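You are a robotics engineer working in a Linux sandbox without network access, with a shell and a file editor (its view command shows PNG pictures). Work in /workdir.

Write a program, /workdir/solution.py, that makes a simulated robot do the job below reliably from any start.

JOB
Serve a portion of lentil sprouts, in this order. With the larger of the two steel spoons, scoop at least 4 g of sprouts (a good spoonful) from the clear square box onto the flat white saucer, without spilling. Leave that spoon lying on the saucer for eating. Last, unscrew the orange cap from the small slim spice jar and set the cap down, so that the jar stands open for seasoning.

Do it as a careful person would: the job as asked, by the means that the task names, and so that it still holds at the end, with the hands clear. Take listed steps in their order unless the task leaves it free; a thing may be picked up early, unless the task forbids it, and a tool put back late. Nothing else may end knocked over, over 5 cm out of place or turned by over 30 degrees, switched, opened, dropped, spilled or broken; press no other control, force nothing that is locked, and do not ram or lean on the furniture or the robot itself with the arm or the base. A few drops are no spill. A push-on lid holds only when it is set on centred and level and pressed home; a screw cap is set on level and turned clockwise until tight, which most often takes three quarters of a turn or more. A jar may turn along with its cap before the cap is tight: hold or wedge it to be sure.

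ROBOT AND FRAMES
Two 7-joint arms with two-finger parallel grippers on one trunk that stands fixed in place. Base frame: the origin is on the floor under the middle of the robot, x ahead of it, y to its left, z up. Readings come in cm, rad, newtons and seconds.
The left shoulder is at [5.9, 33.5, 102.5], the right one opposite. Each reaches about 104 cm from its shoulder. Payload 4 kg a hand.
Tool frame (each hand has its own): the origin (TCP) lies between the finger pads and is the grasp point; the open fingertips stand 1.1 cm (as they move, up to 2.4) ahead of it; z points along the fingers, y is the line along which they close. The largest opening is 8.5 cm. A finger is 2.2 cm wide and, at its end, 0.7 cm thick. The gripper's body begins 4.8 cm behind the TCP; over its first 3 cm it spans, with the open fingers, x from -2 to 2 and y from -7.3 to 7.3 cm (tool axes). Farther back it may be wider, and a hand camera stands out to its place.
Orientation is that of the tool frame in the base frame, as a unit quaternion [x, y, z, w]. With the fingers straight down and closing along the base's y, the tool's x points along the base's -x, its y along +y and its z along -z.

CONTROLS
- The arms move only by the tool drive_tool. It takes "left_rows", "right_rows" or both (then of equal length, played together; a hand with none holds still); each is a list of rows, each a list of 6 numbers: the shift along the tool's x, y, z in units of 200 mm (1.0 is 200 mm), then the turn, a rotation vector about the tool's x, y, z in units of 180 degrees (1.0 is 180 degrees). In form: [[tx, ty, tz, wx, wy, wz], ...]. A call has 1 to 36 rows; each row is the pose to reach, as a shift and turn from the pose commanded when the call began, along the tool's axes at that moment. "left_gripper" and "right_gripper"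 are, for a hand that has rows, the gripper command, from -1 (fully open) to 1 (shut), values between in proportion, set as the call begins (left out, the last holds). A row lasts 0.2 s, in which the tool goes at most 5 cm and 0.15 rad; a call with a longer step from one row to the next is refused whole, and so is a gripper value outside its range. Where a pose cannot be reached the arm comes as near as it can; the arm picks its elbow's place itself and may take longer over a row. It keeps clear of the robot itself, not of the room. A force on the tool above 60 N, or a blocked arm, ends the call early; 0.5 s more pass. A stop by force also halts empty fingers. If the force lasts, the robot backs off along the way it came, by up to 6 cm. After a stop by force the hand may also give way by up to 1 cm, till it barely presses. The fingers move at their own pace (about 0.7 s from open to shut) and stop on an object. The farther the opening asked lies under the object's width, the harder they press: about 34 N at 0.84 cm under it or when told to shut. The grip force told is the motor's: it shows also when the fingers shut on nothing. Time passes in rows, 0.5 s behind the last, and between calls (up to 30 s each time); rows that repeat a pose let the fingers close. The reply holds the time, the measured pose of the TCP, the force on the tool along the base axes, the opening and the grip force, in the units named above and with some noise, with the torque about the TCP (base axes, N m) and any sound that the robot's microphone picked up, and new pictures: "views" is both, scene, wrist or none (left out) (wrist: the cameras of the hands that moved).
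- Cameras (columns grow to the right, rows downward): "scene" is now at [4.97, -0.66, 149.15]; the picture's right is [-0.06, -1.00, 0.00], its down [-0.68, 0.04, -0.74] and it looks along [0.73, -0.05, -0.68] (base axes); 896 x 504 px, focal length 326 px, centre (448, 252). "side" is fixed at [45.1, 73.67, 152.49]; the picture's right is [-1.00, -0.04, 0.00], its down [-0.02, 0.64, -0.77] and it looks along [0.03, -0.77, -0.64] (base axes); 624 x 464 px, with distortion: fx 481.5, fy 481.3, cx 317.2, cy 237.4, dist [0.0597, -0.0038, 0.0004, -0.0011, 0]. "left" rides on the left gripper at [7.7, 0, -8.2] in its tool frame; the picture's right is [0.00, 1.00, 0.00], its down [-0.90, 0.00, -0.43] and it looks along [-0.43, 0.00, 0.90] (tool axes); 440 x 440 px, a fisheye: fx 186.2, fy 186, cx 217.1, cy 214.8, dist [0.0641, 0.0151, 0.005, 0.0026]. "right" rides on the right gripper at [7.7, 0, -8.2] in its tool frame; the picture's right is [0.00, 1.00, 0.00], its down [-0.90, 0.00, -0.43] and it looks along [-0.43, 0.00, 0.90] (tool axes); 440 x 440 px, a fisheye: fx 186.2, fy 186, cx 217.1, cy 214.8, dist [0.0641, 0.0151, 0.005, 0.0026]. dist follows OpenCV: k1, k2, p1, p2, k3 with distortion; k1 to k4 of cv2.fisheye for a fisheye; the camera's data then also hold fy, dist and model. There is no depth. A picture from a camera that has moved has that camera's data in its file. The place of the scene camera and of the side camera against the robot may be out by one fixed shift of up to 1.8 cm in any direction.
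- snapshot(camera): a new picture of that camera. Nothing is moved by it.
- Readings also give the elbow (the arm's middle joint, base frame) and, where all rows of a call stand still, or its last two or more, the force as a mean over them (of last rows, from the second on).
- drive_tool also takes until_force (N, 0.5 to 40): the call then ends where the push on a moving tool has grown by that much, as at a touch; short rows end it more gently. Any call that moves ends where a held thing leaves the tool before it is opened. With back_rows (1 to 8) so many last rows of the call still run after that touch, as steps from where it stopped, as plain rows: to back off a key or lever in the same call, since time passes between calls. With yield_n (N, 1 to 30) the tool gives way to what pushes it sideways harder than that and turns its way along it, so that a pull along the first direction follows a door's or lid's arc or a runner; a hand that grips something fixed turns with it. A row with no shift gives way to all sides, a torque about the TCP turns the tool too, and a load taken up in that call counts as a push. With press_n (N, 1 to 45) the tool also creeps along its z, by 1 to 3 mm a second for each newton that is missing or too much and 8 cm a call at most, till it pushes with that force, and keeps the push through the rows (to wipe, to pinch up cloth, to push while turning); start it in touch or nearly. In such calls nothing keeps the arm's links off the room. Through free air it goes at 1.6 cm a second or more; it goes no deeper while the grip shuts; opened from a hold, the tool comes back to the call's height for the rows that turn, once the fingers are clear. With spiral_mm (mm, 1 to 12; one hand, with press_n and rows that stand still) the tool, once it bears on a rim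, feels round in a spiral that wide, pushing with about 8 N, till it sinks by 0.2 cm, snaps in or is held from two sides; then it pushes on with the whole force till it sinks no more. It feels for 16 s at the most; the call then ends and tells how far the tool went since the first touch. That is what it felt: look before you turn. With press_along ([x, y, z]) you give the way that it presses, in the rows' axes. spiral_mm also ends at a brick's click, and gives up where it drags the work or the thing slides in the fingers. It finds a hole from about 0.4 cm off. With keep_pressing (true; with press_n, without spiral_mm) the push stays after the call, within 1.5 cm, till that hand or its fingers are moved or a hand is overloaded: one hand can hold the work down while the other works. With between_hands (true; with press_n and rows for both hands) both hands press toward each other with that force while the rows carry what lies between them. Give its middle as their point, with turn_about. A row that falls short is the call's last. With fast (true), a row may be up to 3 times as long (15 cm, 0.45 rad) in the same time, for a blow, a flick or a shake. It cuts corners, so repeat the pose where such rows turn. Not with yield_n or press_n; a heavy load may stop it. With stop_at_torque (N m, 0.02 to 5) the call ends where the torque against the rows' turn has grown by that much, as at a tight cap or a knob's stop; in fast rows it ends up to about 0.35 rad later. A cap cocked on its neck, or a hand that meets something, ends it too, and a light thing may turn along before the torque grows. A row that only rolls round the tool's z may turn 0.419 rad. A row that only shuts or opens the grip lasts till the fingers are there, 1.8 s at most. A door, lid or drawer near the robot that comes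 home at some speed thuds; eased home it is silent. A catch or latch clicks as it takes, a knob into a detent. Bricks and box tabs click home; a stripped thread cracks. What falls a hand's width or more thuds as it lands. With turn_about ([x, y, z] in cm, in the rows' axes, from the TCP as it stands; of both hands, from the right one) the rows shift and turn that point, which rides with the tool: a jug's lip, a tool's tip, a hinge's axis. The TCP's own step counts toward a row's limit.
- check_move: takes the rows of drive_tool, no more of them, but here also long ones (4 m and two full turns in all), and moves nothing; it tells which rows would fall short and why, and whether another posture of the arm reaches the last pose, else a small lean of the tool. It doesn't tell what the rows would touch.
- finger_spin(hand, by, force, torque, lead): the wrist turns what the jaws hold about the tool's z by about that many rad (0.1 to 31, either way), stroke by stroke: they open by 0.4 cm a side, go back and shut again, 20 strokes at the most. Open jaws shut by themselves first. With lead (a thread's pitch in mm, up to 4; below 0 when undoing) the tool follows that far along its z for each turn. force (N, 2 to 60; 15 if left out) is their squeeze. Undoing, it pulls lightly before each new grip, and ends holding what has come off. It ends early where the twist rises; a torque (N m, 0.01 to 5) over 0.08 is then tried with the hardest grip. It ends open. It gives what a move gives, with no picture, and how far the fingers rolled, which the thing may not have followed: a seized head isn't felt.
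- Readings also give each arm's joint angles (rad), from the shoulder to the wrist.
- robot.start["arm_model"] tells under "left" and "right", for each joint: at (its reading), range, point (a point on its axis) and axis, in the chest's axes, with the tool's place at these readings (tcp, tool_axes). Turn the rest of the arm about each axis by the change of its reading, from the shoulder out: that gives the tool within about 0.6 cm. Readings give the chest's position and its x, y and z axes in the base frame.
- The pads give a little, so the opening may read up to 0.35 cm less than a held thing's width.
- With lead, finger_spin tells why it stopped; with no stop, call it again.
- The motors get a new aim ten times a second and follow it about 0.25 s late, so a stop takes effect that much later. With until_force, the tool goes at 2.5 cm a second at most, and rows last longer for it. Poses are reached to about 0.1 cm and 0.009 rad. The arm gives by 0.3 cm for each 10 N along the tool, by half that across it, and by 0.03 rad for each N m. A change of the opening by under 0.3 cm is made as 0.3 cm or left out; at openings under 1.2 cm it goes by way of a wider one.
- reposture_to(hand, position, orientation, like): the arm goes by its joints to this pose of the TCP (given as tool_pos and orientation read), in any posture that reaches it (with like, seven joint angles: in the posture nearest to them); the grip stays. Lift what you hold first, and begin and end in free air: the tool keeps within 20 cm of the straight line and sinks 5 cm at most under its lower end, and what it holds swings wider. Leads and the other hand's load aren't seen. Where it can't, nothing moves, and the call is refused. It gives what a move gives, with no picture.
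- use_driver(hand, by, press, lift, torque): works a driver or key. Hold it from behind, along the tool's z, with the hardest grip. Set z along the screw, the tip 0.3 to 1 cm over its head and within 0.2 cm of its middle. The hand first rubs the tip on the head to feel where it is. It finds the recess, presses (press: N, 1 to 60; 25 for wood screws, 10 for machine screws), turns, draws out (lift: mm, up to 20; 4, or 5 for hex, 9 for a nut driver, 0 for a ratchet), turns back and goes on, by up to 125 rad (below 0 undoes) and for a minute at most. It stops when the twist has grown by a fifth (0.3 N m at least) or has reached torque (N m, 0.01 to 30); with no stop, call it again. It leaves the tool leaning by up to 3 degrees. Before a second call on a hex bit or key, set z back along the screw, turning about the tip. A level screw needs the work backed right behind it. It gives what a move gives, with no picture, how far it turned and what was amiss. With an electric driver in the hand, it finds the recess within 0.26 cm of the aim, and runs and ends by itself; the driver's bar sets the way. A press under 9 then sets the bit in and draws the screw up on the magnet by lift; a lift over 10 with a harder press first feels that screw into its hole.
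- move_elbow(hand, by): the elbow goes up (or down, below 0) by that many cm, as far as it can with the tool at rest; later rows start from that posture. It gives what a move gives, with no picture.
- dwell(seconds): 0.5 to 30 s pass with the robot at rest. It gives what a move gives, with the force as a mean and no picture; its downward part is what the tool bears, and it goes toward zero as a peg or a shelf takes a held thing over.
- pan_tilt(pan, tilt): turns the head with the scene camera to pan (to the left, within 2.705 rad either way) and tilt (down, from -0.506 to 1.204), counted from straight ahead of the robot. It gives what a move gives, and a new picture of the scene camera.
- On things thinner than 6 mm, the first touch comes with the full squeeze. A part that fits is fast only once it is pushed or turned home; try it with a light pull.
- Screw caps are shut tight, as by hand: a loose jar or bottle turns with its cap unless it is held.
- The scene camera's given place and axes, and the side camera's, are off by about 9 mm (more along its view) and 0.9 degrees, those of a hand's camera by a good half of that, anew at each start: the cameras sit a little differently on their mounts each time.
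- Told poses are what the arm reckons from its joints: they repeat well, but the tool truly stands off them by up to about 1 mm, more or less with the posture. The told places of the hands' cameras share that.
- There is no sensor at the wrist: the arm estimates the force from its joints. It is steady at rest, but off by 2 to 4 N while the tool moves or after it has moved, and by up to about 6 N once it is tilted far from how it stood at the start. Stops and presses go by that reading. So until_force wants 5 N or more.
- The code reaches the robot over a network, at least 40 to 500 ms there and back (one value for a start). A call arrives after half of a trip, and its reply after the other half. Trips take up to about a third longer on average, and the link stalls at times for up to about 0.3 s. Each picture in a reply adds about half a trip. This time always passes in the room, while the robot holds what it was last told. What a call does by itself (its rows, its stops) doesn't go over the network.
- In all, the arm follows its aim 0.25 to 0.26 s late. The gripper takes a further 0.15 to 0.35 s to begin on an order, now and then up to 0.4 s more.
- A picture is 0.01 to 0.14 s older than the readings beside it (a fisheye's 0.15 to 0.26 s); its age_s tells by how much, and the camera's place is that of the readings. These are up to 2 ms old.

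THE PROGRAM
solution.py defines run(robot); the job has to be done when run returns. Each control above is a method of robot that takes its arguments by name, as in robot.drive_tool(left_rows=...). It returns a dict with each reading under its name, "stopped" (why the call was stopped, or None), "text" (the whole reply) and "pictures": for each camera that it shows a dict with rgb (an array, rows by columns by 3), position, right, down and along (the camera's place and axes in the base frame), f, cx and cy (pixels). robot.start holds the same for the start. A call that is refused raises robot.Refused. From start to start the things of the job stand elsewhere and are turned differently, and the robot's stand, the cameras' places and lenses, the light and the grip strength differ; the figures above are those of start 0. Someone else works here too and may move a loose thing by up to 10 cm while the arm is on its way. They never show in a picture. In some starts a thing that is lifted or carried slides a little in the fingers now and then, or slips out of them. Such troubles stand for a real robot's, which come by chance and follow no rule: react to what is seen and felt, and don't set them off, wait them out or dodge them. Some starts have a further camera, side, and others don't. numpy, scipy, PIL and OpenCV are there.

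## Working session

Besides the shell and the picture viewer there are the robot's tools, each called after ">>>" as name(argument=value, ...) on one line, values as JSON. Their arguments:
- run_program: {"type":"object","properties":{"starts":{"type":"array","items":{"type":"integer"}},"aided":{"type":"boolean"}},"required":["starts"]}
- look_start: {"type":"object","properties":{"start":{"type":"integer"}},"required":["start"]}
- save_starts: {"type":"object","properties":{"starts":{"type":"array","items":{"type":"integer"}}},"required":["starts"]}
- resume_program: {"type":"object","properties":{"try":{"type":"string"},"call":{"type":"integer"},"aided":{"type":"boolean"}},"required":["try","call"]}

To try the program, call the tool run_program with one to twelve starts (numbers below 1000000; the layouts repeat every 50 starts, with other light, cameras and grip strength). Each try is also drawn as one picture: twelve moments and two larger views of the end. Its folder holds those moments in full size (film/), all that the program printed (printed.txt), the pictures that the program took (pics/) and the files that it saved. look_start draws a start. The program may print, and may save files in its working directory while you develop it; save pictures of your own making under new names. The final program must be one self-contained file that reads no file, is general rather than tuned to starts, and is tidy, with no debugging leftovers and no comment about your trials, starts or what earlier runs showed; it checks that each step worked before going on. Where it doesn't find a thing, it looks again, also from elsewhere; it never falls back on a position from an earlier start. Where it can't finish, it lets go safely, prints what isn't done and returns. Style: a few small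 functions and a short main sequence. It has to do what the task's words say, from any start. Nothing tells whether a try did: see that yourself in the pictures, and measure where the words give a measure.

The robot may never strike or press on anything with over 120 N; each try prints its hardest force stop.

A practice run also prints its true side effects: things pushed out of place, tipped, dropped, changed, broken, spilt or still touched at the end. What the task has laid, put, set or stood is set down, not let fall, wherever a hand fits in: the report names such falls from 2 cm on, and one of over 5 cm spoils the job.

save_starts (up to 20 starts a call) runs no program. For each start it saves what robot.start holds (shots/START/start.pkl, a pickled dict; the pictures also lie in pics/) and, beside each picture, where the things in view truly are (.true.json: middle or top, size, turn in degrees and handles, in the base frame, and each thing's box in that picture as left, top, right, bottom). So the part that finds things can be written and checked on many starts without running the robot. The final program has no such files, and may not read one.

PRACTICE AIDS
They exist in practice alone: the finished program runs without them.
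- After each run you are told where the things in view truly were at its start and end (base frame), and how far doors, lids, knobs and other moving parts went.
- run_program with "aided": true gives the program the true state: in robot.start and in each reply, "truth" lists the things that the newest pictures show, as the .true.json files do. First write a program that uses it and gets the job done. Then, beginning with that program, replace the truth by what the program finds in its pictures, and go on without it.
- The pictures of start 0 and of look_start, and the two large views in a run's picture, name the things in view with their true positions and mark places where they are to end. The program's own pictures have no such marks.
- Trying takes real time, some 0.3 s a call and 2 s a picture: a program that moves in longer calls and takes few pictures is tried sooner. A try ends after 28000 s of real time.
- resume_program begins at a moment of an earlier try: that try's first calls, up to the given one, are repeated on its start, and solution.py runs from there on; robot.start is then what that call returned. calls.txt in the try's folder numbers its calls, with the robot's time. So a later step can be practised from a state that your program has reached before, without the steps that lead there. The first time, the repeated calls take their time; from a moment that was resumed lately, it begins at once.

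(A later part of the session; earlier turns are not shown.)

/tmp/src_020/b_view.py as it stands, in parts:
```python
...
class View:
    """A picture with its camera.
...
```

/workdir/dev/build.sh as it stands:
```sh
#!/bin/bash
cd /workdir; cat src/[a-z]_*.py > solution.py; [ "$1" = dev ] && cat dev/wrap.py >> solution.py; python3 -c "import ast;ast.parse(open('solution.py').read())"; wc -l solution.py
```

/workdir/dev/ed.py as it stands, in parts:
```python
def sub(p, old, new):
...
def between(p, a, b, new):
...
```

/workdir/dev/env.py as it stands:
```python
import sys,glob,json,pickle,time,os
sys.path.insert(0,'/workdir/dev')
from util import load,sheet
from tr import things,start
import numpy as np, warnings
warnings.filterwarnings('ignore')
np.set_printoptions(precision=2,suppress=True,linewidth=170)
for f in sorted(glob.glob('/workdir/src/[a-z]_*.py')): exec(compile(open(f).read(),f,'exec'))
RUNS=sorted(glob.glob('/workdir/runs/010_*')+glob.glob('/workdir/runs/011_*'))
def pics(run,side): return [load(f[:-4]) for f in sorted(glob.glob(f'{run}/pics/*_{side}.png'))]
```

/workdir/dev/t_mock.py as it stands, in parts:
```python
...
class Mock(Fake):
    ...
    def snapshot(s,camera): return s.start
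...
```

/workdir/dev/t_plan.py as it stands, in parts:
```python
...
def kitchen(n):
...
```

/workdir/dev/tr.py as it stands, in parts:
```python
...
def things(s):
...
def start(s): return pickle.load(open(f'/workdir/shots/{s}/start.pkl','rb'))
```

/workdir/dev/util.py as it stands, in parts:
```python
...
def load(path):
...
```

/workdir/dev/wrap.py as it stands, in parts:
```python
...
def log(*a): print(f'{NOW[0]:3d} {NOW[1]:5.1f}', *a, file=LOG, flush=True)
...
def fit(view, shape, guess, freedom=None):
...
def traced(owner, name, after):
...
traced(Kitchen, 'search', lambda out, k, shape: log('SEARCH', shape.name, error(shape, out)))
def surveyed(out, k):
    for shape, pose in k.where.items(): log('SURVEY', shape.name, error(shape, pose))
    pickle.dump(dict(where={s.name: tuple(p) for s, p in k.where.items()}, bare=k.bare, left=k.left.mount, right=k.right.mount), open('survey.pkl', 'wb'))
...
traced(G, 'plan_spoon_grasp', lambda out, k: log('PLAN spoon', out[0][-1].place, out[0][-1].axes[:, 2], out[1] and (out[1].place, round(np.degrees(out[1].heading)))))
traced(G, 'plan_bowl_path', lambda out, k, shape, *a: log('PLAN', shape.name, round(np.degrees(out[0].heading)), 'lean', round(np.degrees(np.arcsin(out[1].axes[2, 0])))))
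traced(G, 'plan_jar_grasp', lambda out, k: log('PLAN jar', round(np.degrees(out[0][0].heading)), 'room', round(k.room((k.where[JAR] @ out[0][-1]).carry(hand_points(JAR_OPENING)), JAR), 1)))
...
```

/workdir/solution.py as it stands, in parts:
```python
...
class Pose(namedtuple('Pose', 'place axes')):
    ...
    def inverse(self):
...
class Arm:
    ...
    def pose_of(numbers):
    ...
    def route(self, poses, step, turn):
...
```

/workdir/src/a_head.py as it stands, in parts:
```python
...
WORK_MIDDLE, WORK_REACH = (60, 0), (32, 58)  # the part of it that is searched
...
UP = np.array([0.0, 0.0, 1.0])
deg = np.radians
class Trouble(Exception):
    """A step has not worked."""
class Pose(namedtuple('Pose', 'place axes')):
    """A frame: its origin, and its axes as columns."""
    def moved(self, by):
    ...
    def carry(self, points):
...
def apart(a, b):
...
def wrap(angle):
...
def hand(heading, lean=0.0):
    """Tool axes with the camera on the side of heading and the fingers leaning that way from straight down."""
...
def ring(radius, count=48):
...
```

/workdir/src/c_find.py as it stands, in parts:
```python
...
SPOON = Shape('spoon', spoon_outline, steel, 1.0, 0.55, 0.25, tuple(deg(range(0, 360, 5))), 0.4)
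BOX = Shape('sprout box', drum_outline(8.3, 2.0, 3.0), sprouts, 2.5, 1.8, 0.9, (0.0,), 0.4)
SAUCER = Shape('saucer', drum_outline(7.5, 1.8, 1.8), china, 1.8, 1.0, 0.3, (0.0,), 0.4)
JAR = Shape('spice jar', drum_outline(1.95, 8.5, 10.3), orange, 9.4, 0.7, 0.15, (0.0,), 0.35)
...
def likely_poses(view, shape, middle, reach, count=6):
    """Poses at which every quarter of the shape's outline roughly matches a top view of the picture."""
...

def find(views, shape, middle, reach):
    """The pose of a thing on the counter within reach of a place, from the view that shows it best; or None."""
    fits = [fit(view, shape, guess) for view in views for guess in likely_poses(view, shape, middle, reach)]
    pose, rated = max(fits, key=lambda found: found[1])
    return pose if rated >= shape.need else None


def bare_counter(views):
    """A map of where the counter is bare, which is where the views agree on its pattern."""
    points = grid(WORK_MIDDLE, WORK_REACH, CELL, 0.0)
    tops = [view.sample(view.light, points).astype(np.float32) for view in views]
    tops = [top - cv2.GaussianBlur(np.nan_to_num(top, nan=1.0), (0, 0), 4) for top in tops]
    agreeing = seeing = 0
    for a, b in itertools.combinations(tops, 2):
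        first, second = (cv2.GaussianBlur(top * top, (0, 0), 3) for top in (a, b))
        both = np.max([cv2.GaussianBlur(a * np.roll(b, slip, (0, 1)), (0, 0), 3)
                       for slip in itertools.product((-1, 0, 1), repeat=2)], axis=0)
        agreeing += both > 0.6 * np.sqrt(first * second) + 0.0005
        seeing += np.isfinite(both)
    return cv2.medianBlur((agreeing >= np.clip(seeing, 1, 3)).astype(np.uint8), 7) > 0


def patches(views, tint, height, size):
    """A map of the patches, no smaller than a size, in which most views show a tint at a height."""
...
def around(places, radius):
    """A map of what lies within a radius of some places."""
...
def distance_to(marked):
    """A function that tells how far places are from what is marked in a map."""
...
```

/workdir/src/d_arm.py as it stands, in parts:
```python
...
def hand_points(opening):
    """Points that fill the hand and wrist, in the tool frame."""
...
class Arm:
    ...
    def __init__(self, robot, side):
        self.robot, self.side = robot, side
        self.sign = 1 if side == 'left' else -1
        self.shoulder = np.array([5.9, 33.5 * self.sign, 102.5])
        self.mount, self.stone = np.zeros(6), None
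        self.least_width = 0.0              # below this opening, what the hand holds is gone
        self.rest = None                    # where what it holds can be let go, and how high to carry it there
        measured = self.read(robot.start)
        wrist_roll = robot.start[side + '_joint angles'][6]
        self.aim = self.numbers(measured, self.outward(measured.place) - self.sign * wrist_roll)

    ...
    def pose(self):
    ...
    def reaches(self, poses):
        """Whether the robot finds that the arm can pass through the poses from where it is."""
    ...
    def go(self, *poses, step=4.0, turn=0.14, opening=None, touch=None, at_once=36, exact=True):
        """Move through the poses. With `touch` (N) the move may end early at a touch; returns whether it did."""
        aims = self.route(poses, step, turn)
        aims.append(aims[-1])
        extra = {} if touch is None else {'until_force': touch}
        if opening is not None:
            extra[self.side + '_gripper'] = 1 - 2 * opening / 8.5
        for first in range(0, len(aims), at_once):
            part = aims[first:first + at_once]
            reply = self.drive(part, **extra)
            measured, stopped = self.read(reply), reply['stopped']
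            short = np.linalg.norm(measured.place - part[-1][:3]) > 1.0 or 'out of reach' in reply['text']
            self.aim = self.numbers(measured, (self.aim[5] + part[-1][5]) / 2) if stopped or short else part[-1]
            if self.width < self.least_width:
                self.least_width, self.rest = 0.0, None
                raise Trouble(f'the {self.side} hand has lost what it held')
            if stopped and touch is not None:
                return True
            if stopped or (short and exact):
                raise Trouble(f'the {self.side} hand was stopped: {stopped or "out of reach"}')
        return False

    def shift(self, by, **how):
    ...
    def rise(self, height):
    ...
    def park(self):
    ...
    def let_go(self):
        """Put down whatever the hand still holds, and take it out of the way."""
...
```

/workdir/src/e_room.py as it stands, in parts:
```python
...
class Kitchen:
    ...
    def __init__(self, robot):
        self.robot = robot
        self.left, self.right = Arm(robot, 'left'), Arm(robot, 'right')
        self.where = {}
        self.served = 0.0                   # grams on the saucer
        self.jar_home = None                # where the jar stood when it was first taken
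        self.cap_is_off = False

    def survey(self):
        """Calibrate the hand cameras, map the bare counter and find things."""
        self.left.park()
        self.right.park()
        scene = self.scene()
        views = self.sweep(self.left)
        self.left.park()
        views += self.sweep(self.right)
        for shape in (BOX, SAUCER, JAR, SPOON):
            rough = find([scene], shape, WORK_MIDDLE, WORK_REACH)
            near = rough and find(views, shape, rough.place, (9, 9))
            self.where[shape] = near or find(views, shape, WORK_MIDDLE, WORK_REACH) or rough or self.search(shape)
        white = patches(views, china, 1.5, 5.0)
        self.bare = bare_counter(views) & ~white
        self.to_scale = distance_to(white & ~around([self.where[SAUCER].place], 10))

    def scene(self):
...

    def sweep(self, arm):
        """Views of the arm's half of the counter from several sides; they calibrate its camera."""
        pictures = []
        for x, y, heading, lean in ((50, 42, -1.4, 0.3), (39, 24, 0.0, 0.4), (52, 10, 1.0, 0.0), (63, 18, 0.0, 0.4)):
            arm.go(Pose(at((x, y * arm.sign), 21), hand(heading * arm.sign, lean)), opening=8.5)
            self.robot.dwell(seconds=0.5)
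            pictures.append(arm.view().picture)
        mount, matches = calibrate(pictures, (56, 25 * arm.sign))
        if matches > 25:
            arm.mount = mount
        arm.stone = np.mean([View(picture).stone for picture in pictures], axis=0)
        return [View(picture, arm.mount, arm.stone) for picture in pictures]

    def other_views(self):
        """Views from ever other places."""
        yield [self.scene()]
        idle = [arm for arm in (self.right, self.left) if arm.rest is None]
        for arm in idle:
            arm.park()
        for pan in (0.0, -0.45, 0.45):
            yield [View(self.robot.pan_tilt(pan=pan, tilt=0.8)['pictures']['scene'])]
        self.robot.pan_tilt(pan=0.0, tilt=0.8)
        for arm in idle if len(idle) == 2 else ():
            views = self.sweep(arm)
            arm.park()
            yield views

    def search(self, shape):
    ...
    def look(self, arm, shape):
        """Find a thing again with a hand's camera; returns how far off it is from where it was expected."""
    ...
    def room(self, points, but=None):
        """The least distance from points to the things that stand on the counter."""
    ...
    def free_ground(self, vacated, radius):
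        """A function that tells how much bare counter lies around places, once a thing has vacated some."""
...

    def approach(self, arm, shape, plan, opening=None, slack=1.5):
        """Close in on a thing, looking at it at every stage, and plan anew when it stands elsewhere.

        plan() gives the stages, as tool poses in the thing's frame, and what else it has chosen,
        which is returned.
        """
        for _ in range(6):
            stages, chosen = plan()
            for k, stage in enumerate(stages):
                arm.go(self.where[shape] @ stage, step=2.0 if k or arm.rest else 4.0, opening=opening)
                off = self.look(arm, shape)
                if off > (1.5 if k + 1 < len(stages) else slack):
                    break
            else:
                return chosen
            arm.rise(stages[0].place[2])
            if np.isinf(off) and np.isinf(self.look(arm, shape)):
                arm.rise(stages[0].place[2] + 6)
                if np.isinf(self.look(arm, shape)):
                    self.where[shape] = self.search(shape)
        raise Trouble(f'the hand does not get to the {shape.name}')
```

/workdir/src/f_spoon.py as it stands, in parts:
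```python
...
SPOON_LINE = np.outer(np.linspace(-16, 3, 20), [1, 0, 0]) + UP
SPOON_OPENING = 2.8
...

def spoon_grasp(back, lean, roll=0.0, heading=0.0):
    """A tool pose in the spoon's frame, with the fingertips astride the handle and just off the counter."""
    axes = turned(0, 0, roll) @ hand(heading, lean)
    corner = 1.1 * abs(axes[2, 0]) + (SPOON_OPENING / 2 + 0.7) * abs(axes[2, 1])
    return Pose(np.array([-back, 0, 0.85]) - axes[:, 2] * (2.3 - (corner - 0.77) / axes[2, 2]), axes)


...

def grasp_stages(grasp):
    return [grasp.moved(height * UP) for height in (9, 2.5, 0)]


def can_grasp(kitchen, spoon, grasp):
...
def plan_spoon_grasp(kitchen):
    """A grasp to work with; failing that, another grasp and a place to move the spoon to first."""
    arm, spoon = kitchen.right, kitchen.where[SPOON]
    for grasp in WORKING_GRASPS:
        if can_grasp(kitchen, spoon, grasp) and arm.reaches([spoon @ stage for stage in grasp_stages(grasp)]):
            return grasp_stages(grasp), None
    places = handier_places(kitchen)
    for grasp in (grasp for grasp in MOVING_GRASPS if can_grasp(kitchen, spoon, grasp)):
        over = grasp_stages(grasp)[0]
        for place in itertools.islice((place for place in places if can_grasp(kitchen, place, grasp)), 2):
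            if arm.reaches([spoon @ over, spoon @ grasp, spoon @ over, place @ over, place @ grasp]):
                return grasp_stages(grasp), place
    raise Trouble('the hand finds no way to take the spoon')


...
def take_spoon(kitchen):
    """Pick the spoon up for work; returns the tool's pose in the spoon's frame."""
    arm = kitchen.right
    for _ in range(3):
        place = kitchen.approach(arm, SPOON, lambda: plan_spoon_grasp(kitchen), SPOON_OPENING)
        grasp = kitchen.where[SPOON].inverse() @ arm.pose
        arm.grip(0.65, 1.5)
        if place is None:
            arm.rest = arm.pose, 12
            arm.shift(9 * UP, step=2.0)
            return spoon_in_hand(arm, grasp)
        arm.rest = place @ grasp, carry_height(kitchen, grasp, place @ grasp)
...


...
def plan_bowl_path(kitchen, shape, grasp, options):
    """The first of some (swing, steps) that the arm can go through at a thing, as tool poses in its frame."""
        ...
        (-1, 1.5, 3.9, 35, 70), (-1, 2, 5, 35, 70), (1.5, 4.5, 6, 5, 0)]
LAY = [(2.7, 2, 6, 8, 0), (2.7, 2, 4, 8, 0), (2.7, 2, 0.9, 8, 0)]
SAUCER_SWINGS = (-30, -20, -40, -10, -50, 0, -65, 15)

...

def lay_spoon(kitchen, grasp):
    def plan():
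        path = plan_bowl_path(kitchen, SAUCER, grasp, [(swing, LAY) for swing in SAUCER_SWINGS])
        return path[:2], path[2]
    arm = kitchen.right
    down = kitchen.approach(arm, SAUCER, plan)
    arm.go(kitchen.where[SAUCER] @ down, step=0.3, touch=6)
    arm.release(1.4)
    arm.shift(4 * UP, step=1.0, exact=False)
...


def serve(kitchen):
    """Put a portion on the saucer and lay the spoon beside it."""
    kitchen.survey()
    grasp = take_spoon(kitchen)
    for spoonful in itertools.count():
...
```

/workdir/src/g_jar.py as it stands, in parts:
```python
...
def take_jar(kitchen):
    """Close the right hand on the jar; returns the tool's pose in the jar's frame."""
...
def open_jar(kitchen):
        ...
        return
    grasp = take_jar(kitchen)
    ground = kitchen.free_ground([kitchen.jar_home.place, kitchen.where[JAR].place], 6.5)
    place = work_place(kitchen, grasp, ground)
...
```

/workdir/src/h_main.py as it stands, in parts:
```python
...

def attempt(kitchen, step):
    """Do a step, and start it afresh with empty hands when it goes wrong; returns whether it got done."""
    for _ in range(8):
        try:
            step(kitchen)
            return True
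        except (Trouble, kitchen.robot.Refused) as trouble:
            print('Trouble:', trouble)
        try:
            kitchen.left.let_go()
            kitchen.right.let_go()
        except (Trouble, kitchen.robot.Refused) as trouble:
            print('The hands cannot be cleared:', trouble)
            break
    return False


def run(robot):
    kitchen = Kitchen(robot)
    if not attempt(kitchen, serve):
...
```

View /tmp/a.png

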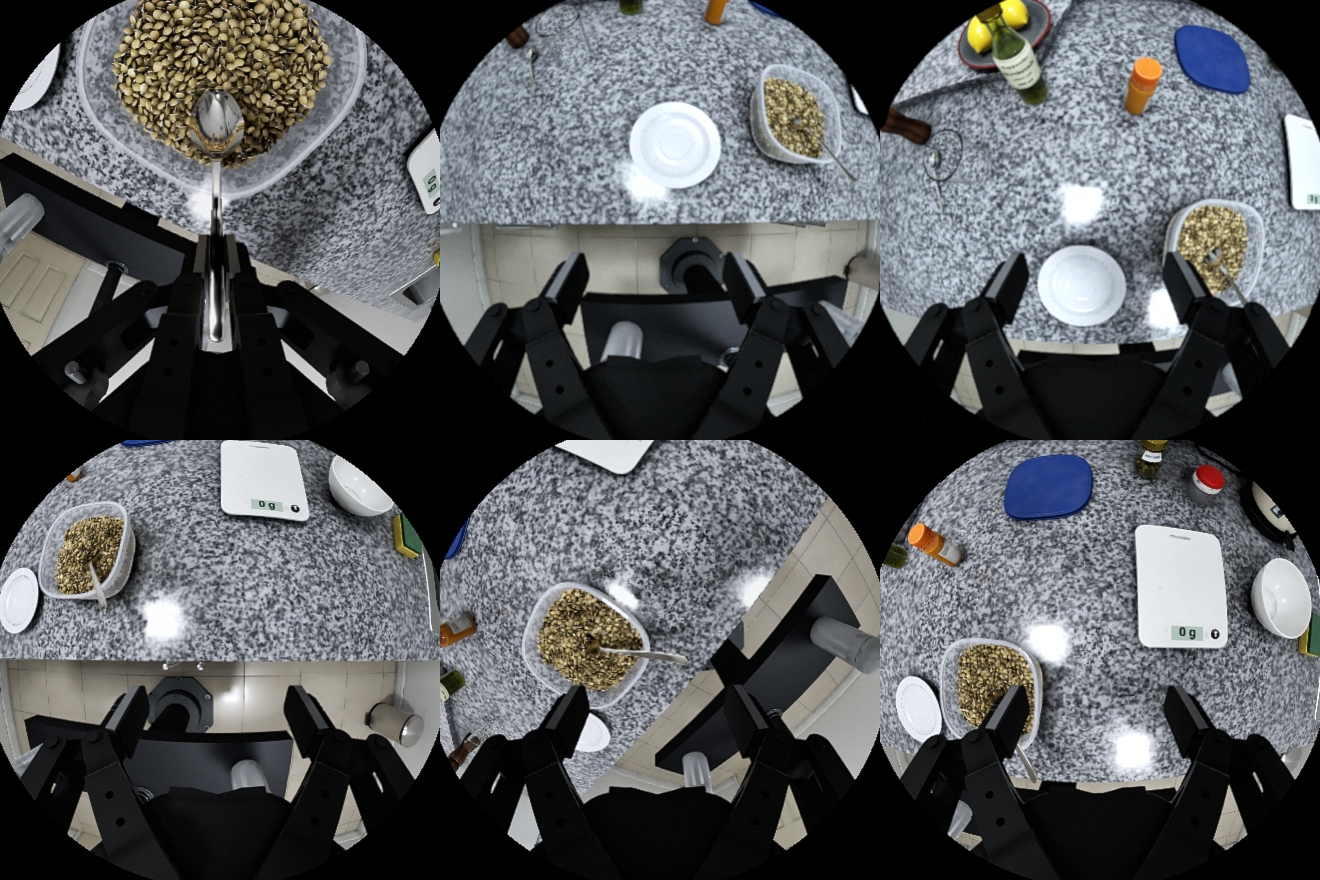

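```bash
cd /workdir && cp -r src /tmp/src_022 && cat > /tmp/e.py <<'E'
import sys; sys.path.insert(0,'/workdir/dev')
from ed import *
# a
sub('src/d_arm.py',"self.least_width, self.rest = 0.0, None\n                raise Trouble(f'the {self.side} hand has lost","self.least_width = 0.0\n                raise Trouble(f'the {self.side} hand has lost")
# b
between('src/c_find.py','def find(views','def bare_counter','''def find(views, shape, middle, reach):
    """The pose of a thing on the counter within reach of a place that the views bear out best; or None."""
    by_view = [[fit(view, shape, guess) for guess in likely_poses(view, shape, middle, reach)] for view in views]

    def support(found):
        near = [[rated for pose, rated in fits if apart(pose.place, found[0].place) < 2] for fits in by_view]
        return found[1] ** 3 + sum(max(ratings, default=0) ** 3 for ratings in near)
    sound = [found for fits in by_view for found in fits if found[1] >= shape.need]
    return max(sound, key=support)[0] if sound else None


''')
between('src/e_room.py','    def survey(self)','    def sweep','''    def survey(self, shapes):
        """Calibrate the hand cameras, map the bare counter and find things."""
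        self.left.park()
        self.right.park()
        views = self.sweep(self.left)
        self.left.park()
        views += self.sweep(self.right)
        for shape in shapes:
            self.where[shape] = find(views, shape, WORK_MIDDLE, WORK_REACH) or self.search(shape)
        white = patches(views, china, 1.5, 5.0)
        self.bare = bare_counter(views) & ~white
        self.to_scale = distance_to(white & ~around([self.where[SAUCER].place], 10))
        self.in_doubt = False

''')
sub('src/e_room.py',"        yield [self.scene()]\n","        yield [View(self.robot.snapshot(camera='scene')['pictures']['scene'])]\n")
sub('src/e_room.py',"        self.where = {}\n","        self.where = {}\n        self.in_doubt = True                # whether things may stand otherwise than last surveyed\n")
sub('src/e_room.py','''    def approach(self, arm, shape, plan, opening=None, slack=1.5):
''','''    def approach(self, arm, shape, plan, opening=None, slack=1.5, before_last=None):
''')
sub('src/e_room.py','''            for k, stage in enumerate(stages):
                arm.go(self.where[shape] @ stage, step=2.0 if k or arm.rest else 4.0, opening=opening)
                off = self.look(arm, shape)
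                if off > (1.5 if k + 1 < len(stages) else slack):
''','''            for k, stage in enumerate(stages):
                last = k + 1 == len(stages)
                if last and before_last:
                    before_last(self.where[shape] @ stage)
                arm.go(self.where[shape] @ stage, step=2.0 if k or arm.rest else 4.0, opening=opening)
                off = self.look(arm, shape)
                if off > (slack if last else 1.5):
''')
sub('src/g_jar.py',"        return\n    grasp = take_jar(kitchen)","        return\n    if kitchen.in_doubt:\n        kitchen.survey([BOX, SAUCER, JAR])\n    grasp = take_jar(kitchen)")
sub('src/f_spoon.py',"    kitchen.survey()\n","    kitchen.survey([BOX, SAUCER, JAR, SPOON])\n")
# g
between('src/h_main.py','def attempt','def run','''def attempt(kitchen, step):
    """Do a step, and start it afresh with empty hands when it goes wrong; returns whether it got done."""
    for _ in range(8):
        try:
            step(kitchen)
            return True
        except (Trouble, kitchen.robot.Refused) as trouble:
            print('Trouble:', trouble)
        kitchen.in_doubt = True
        try:
            kitchen.left.let_go()
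            kitchen.right.let_go()
        except (Trouble, kitchen.robot.Refused) as trouble:
            print('The hands cannot be cleared:', trouble)
            break
    return False


''')
# c, e
between('src/f_spoon.py','def spoon_grasp','def grasp_stages','''class NoGrasp(Trouble):
    """The fingers can't get round the spoon where it lies."""


def spoon_grasp(back, lean, heading=0.0):
    """A tool pose in the spoon's frame, with the fingertips astride the handle and just off the counter."""
    axes = hand(heading, lean)
    return Pose(np.array([-back, 0, 0.85]) - axes[:, 2] * (2.3 - (1.1 * abs(axes[2, 0]) - 0.77) / axes[2, 2]), axes)


WORKING_GRASPS = [spoon_grasp(back, lean) for back in (10.0, 9.0) for lean in (0.5, 0.6, 0.42)]
MOVING_GRASPS = [spoon_grasp(back, lean) for lean in (0.25, 0.0, 0.5, -0.25, 0.7) for back in (8.5, 10.5, 7.0, 12.0)]
PRESSES = [spoon_grasp(back, lean, heading) for back in (8.5, 11.0, 6.5) for lean in (0.0, -0.25, -0.5, 0.25)
           for heading in deg(range(0, 360, 30))]


''')
sub('src/f_spoon.py',"raise Trouble('the hand finds no way to take the spoon')",'''raise NoGrasp('the hand finds no way to take the spoon')


def plan_drag(kitchen):
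    """Where the shut fingertips can press on the handle, and a shift that brings the spoon into the open."""
    arm, spoon, points = kitchen.right, kitchen.where[SPOON], hand_points(-1.0)
    line = spoon.carry(SPOON_LINE)
    ground = kitchen.free_ground(line, 3)
    away = max(ring(6.0, 24), key=lambda by: min(kitchen.room(line + by), 2 * ground(line + by).min() + 2)
               + 2 * any(can_grasp(kitchen, spoon.moved(by), grasp) for grasp in MOVING_GRASPS))

    def merit(press):
        """Room for the hand, and a camera that stands on the open side."""
        tool = spoon @ press.moved(UP)
        return min(kitchen.room(tool.carry(points)), 1.0) + 0.05 * tool.axes[:, 0] @ away
    for press in sorted(PRESSES, key=merit, reverse=True):
        tools = [spoon @ stage for stage in grasp_stages(press)] + [(spoon @ press).moved(away)]
        if merit(press) > -1 and all(map(arm.at_ease, tools)) and arm.reaches(tools):
            return grasp_stages(press)[:2], (press, away)
    raise Trouble('the hand finds no way to the spoon')


def press_handle(arm, tool, drag=np.zeros(3)):
    """Press the shut fingertips on the handle that a tool pose would be astride of, which lays it level."""
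    arm.go(tool.moved(2.5 * UP), tool.moved(2.5 * UP), opening=0.0)
    arm.go(tool.moved(0.45 * UP), step=0.3, touch=7)
    arm.shift(drag, step=0.8)
    arm.shift(2 * UP)
    arm.go(arm.pose, arm.pose, opening=None if drag.any() else SPOON_OPENING)


def drag_spoon(kitchen):
    press, away = kitchen.approach(kitchen.right, SPOON, lambda: plan_drag(kitchen), 0.0)
    press_handle(kitchen.right, kitchen.where[SPOON] @ press, away)
    kitchen.right.rise(11)
    kitchen.where[SPOON] = kitchen.where[SPOON].moved(away)''')
sub('src/f_spoon.py','''    for _ in range(3):
        place = kitchen.approach(arm, SPOON, lambda: plan_spoon_grasp(kitchen), SPOON_OPENING)
''','''    for _ in range(5):
        try:
            place = kitchen.approach(arm, SPOON, lambda: plan_spoon_grasp(kitchen), SPOON_OPENING,
                                     before_last=lambda tool: press_handle(arm, tool))
        except NoGrasp:
            drag_spoon(kitchen)
            continue
''')
# d
sub('src/f_spoon.py',"LAY = [(2.7, 2, 6, 8, 0), (2.7, 2, 4, 8, 0), (2.7, 2, 0.9, 8, 0)]\n","")
sub('src/f_spoon.py','''def lay_spoon(kitchen, grasp):
    def plan():
        path = plan_bowl_path(kitchen, SAUCER, grasp, [(swing, LAY) for swing in SAUCER_SWINGS])
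''','''def lay_spoon(kitchen, grasp):
    """Rest the bowl beside the sprouts and the handle on the rim, with the fingertips just outside it."""
    fingertips = grasp.carry(np.array([0, 0, 2.0]))
    steps = [(max(-fingertips[0] - 8.3, 1.3), 1.8, height, 4.5, 0) for height in (6, 4, 0.6)]

    def plan():
        path = plan_bowl_path(kitchen, SAUCER, grasp, [(swing, steps) for swing in SAUCER_SWINGS])
''')
sub('dev/wrap.py',"def surveyed(out, k):","def surveyed(out, k, *a):")
sub('dev/wrap.py',"traced(G, 'plan_bowl_path'","traced(G, 'plan_drag', lambda out, k: log('PLAN drag', out[1][0].place, out[1][0].axes[:, 2], round(np.degrees(out[1][0].heading)), out[1][1]))\ntraced(G, 'press_handle', lambda out, *a: log('PRESSED'))\ntraced(G, 'plan_bowl_path'")
E
python3 /tmp/e.py && cat dev/t_mock.py | head -50; cat dev/t_jar.py | head -40
```

```text
from t_jar import *
import env
class Mock(Fake):
    def __init__(s,n):
        s.start=start(n); s.st={k:v for k,v in s.start.items()}; s.t=0; s.calls=0
        s.P={a:Pose(np.array(s.st[a+'_tool_pos']),Rotation.from_quat(s.st[a+'_orientation']).as_matrix()) for a in('left','right')}; s.n=0
    def dwell(s,**k): pass
    def snapshot(s,camera): return s.start
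    def drive_tool(s,**k):
        a='left' if 'left_rows' in k else 'right'; rows=np.array(k[a+'_rows']); assert len(rows)<=36
        ps=[s.P[a]]+[s.P[a]@Pose(r[:3]*20,Rotation.from_rotvec(r[3:]*np.pi).as_matrix()) for r in rows]
        for p,q in zip(ps,ps[1:]):
            d=p.inverse()@q; w=Rotation.from_matrix(d.axes).as_rotvec()
            assert np.linalg.norm(d.place)<=5 and (np.linalg.norm(w)<=0.15 or (np.linalg.norm(w[:2])<1e-3 and abs(w[2])<=0.419)),(d.place,w)
        s.P[a]=ps[-1]; s.t+=0.2*len(rows)+0.6; s.calls+=1
        s.st[a+'_tool_pos']=ps[-1].place; s.st[a+'_orientation']=Rotation.from_matrix(ps[-1].axes).as_quat()
        g=k.get(a+'_gripper')
        if g is not None: s.st[a+'_grip_width']=(1-g)*4.25 if g<1 else (1.0 if ps[-1].place[2]<93.5 else 4.1)
        s.st['stopped']=None; s.st['text']=''; return s.st
for n in map(int,sys.argv[1:]):
    k0=kitchen2(n); r=Mock(n); k=Kitchen(r)
    env.find=lambda views,shape,m,re: k0.where[shape]
    env.fit=lambda v,sh,g,f=None:(g,0.9)
    env.on_saucer=lambda k:(11,15)
    env.calibrate=lambda p,m:(np.zeros(6),0)
    env.bare_counter=lambda v:k0.bare; env.patches=lambda *a:around([(75,-42,0)],9)
    Arm.confirm=lambda *a:0; t1=r.t; serve(k); t2=r.t; open_jar(k); print(n,round(t1),round(t2),round(r.t),r.calls,k.left.aim,k.right.aim)
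from t_plan import *
def kitchen2(n):
    k=Kitchen(Fake(n)); T=things(n)
    for name,sh in {'spoon':SPOON,'sprout box':BOX,'saucer':SAUCER,'spice jar':JAR}.items():
        k.where[sh]=Pose(at(T[name]['centre'],0),turned(deg(T[name]['yaw']) if sh is SPOON else 0))
    k.where[SPOON]=k.where[SPOON]@Pose(np.array([6.5,0,0]),np.eye(3))
    g=grid(WORK_MIDDLE,WORK_REACH,CELL,0.); k.bare=g[...,0]>k.where[BOX].place[0]-11
    k.bare&=~around([k.where[BOX].place],7)&~around([k.where[SAUCER].place],7.5)
    for name,t in T.items():
        if 'bottle' in name: k.bare&=~around([t['centre']],2.6)
        if 'tumbler' in name: k.bare&=~around([t['centre']],3)
    k.to_scale=distance_to(around([(75,-42,0)],9))
    return k
if __name__=='__main__':
  for n in map(int,sys.argv[1:]) if sys.argv[1:] else range(40):
    k=kitchen2(n); t=time.time(); j=k.where[JAR]; o=f'{n:2d} jar {j.place[0]:.0f},{j.place[1]:.0f}'
    try:
        g=plan_jar_grasp(k)[0][-1]; k.jar_home=j; o+=f' h{np.degrees(g.heading):.0f} r{k.room((j@g).carry(hand_points(6)),JAR):.1f}'
        gr=k.free_ground([j.place],6.5); w=work_place(k,g,gr); way=jar_way(w,j)
        o+=f' | work {w.place[0]:.0f},{w.place[1]:.0f} d{apart(w.place,j.place):.0f} h{np.degrees((w@g).heading):.0f} r{k.room((w@g).carry(hand_points(4.3)),JAR):.1f} lift {jar_carry_height(k,g,way,gr)} {time.time()-t:.1f}s'
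        c=cap_place(k,g,way,gr); o+=f' | cap {(c.place-w.place)[:2]} h{np.degrees(c.heading):.0f}'
    except Trouble as e: o+=' TROUBLE '+str(e)
    print(o,f'{time.time()-t:.1f}s')
```

```bash
cd /workdir && sed -i 's/    def dwell(s,\*\*k): pass/    def dwell(s,**k): return s.st/' dev/t_mock.py && cat > dev/drop.py <<'E'


# ---- test harness: let the spoon fall once on its way to the box
_scoop, DROPPED = scoop, []
def scoop(kitchen, grasp):
    if DROPPED: return _scoop(kitchen, grasp)
    arm, box = kitchen.right, kitchen.where[BOX]
    rng = np.random.default_rng(int(1000 * abs(kitchen.robot.start['head pan, tilt'][0]) + 100 * box.place[0]))
    steps = [(0, 0, 10, 10, 0), (-3.5, 0, 8.5, 42, 0), (-3.5, 0, 4.8, 42, 0)]
    path = plan_bowl_path(kitchen, BOX, grasp, [(swing, steps) for swing in (0, -20, 20, -40, 40, -60)])
    aims = arm.route([box @ p for p in path], 2.0, 0.14)
    near = [k for k, a in enumerate(aims) if apart((arm.pose_of(a) @ grasp.inverse()).place, box.place) < 15]
    k = near[int(rng.random() * len(near))]
    arm.go(*[arm.pose_of(a) for a in aims[:k + 1]], step=2.1)
    spoon = arm.pose @ grasp.inverse()
    log('DROP', k, 'of', near[0], near[-1], 'bowl', spoon.place - box.place, round(np.degrees(spoon.heading)))
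    DROPPED.append(1); arm.least_width, arm.rest = 0.0, None
    arm.go(arm.pose_of(aims[min(k + 1, len(aims) - 1)]), opening=2.0)
    raise Trouble('test drop')
def attempt(kitchen, step, _attempt=attempt):
    if step is not serve: return True
    count = []
    def limited(k):
        count.append(1)
        if len(count) <= 3: step(k)
    return _attempt(kitchen, limited)
E
cd dev && python3 t_mock.py 3 13 2>&1 | tail -5; cd .. && dev/build.sh dev && cat dev/drop.py >> solution.py; python3 - <<'E'
import pickle; s=pickle.load(open('/workdir/shots/0/start.pkl','rb')); print(list(s))
E
```

```text
3 0 147 222 108 [ 30.   50.  114.   -0.    0.   -0.9] [ 75.79  -8.09 110.     1.13  -0.55   1.12]
13 0 133 195 93 [ 30.   50.  114.   -0.    0.   -0.9] [ 62.36  10.02 110.     1.25  -0.09   1.5 ]
1127 solution.py
['stopped', 'text', 'time', 'left_tool_pos', 'left_orientation', 'left_wrist_force', 'left_torque', 'left_grip_width', 'left_grasp_force', 'left_joint angles', 'left_elbow', 'right_tool_pos', 'right_orientation', 'right_wrist_force', 'right_torque', 'right_grip_width', 'right_grasp_force', 'right_joint angles', 'right_elbow', 'chest position', 'chest axes', 'head pan, tilt', 'pictures', 'arm_model']
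```

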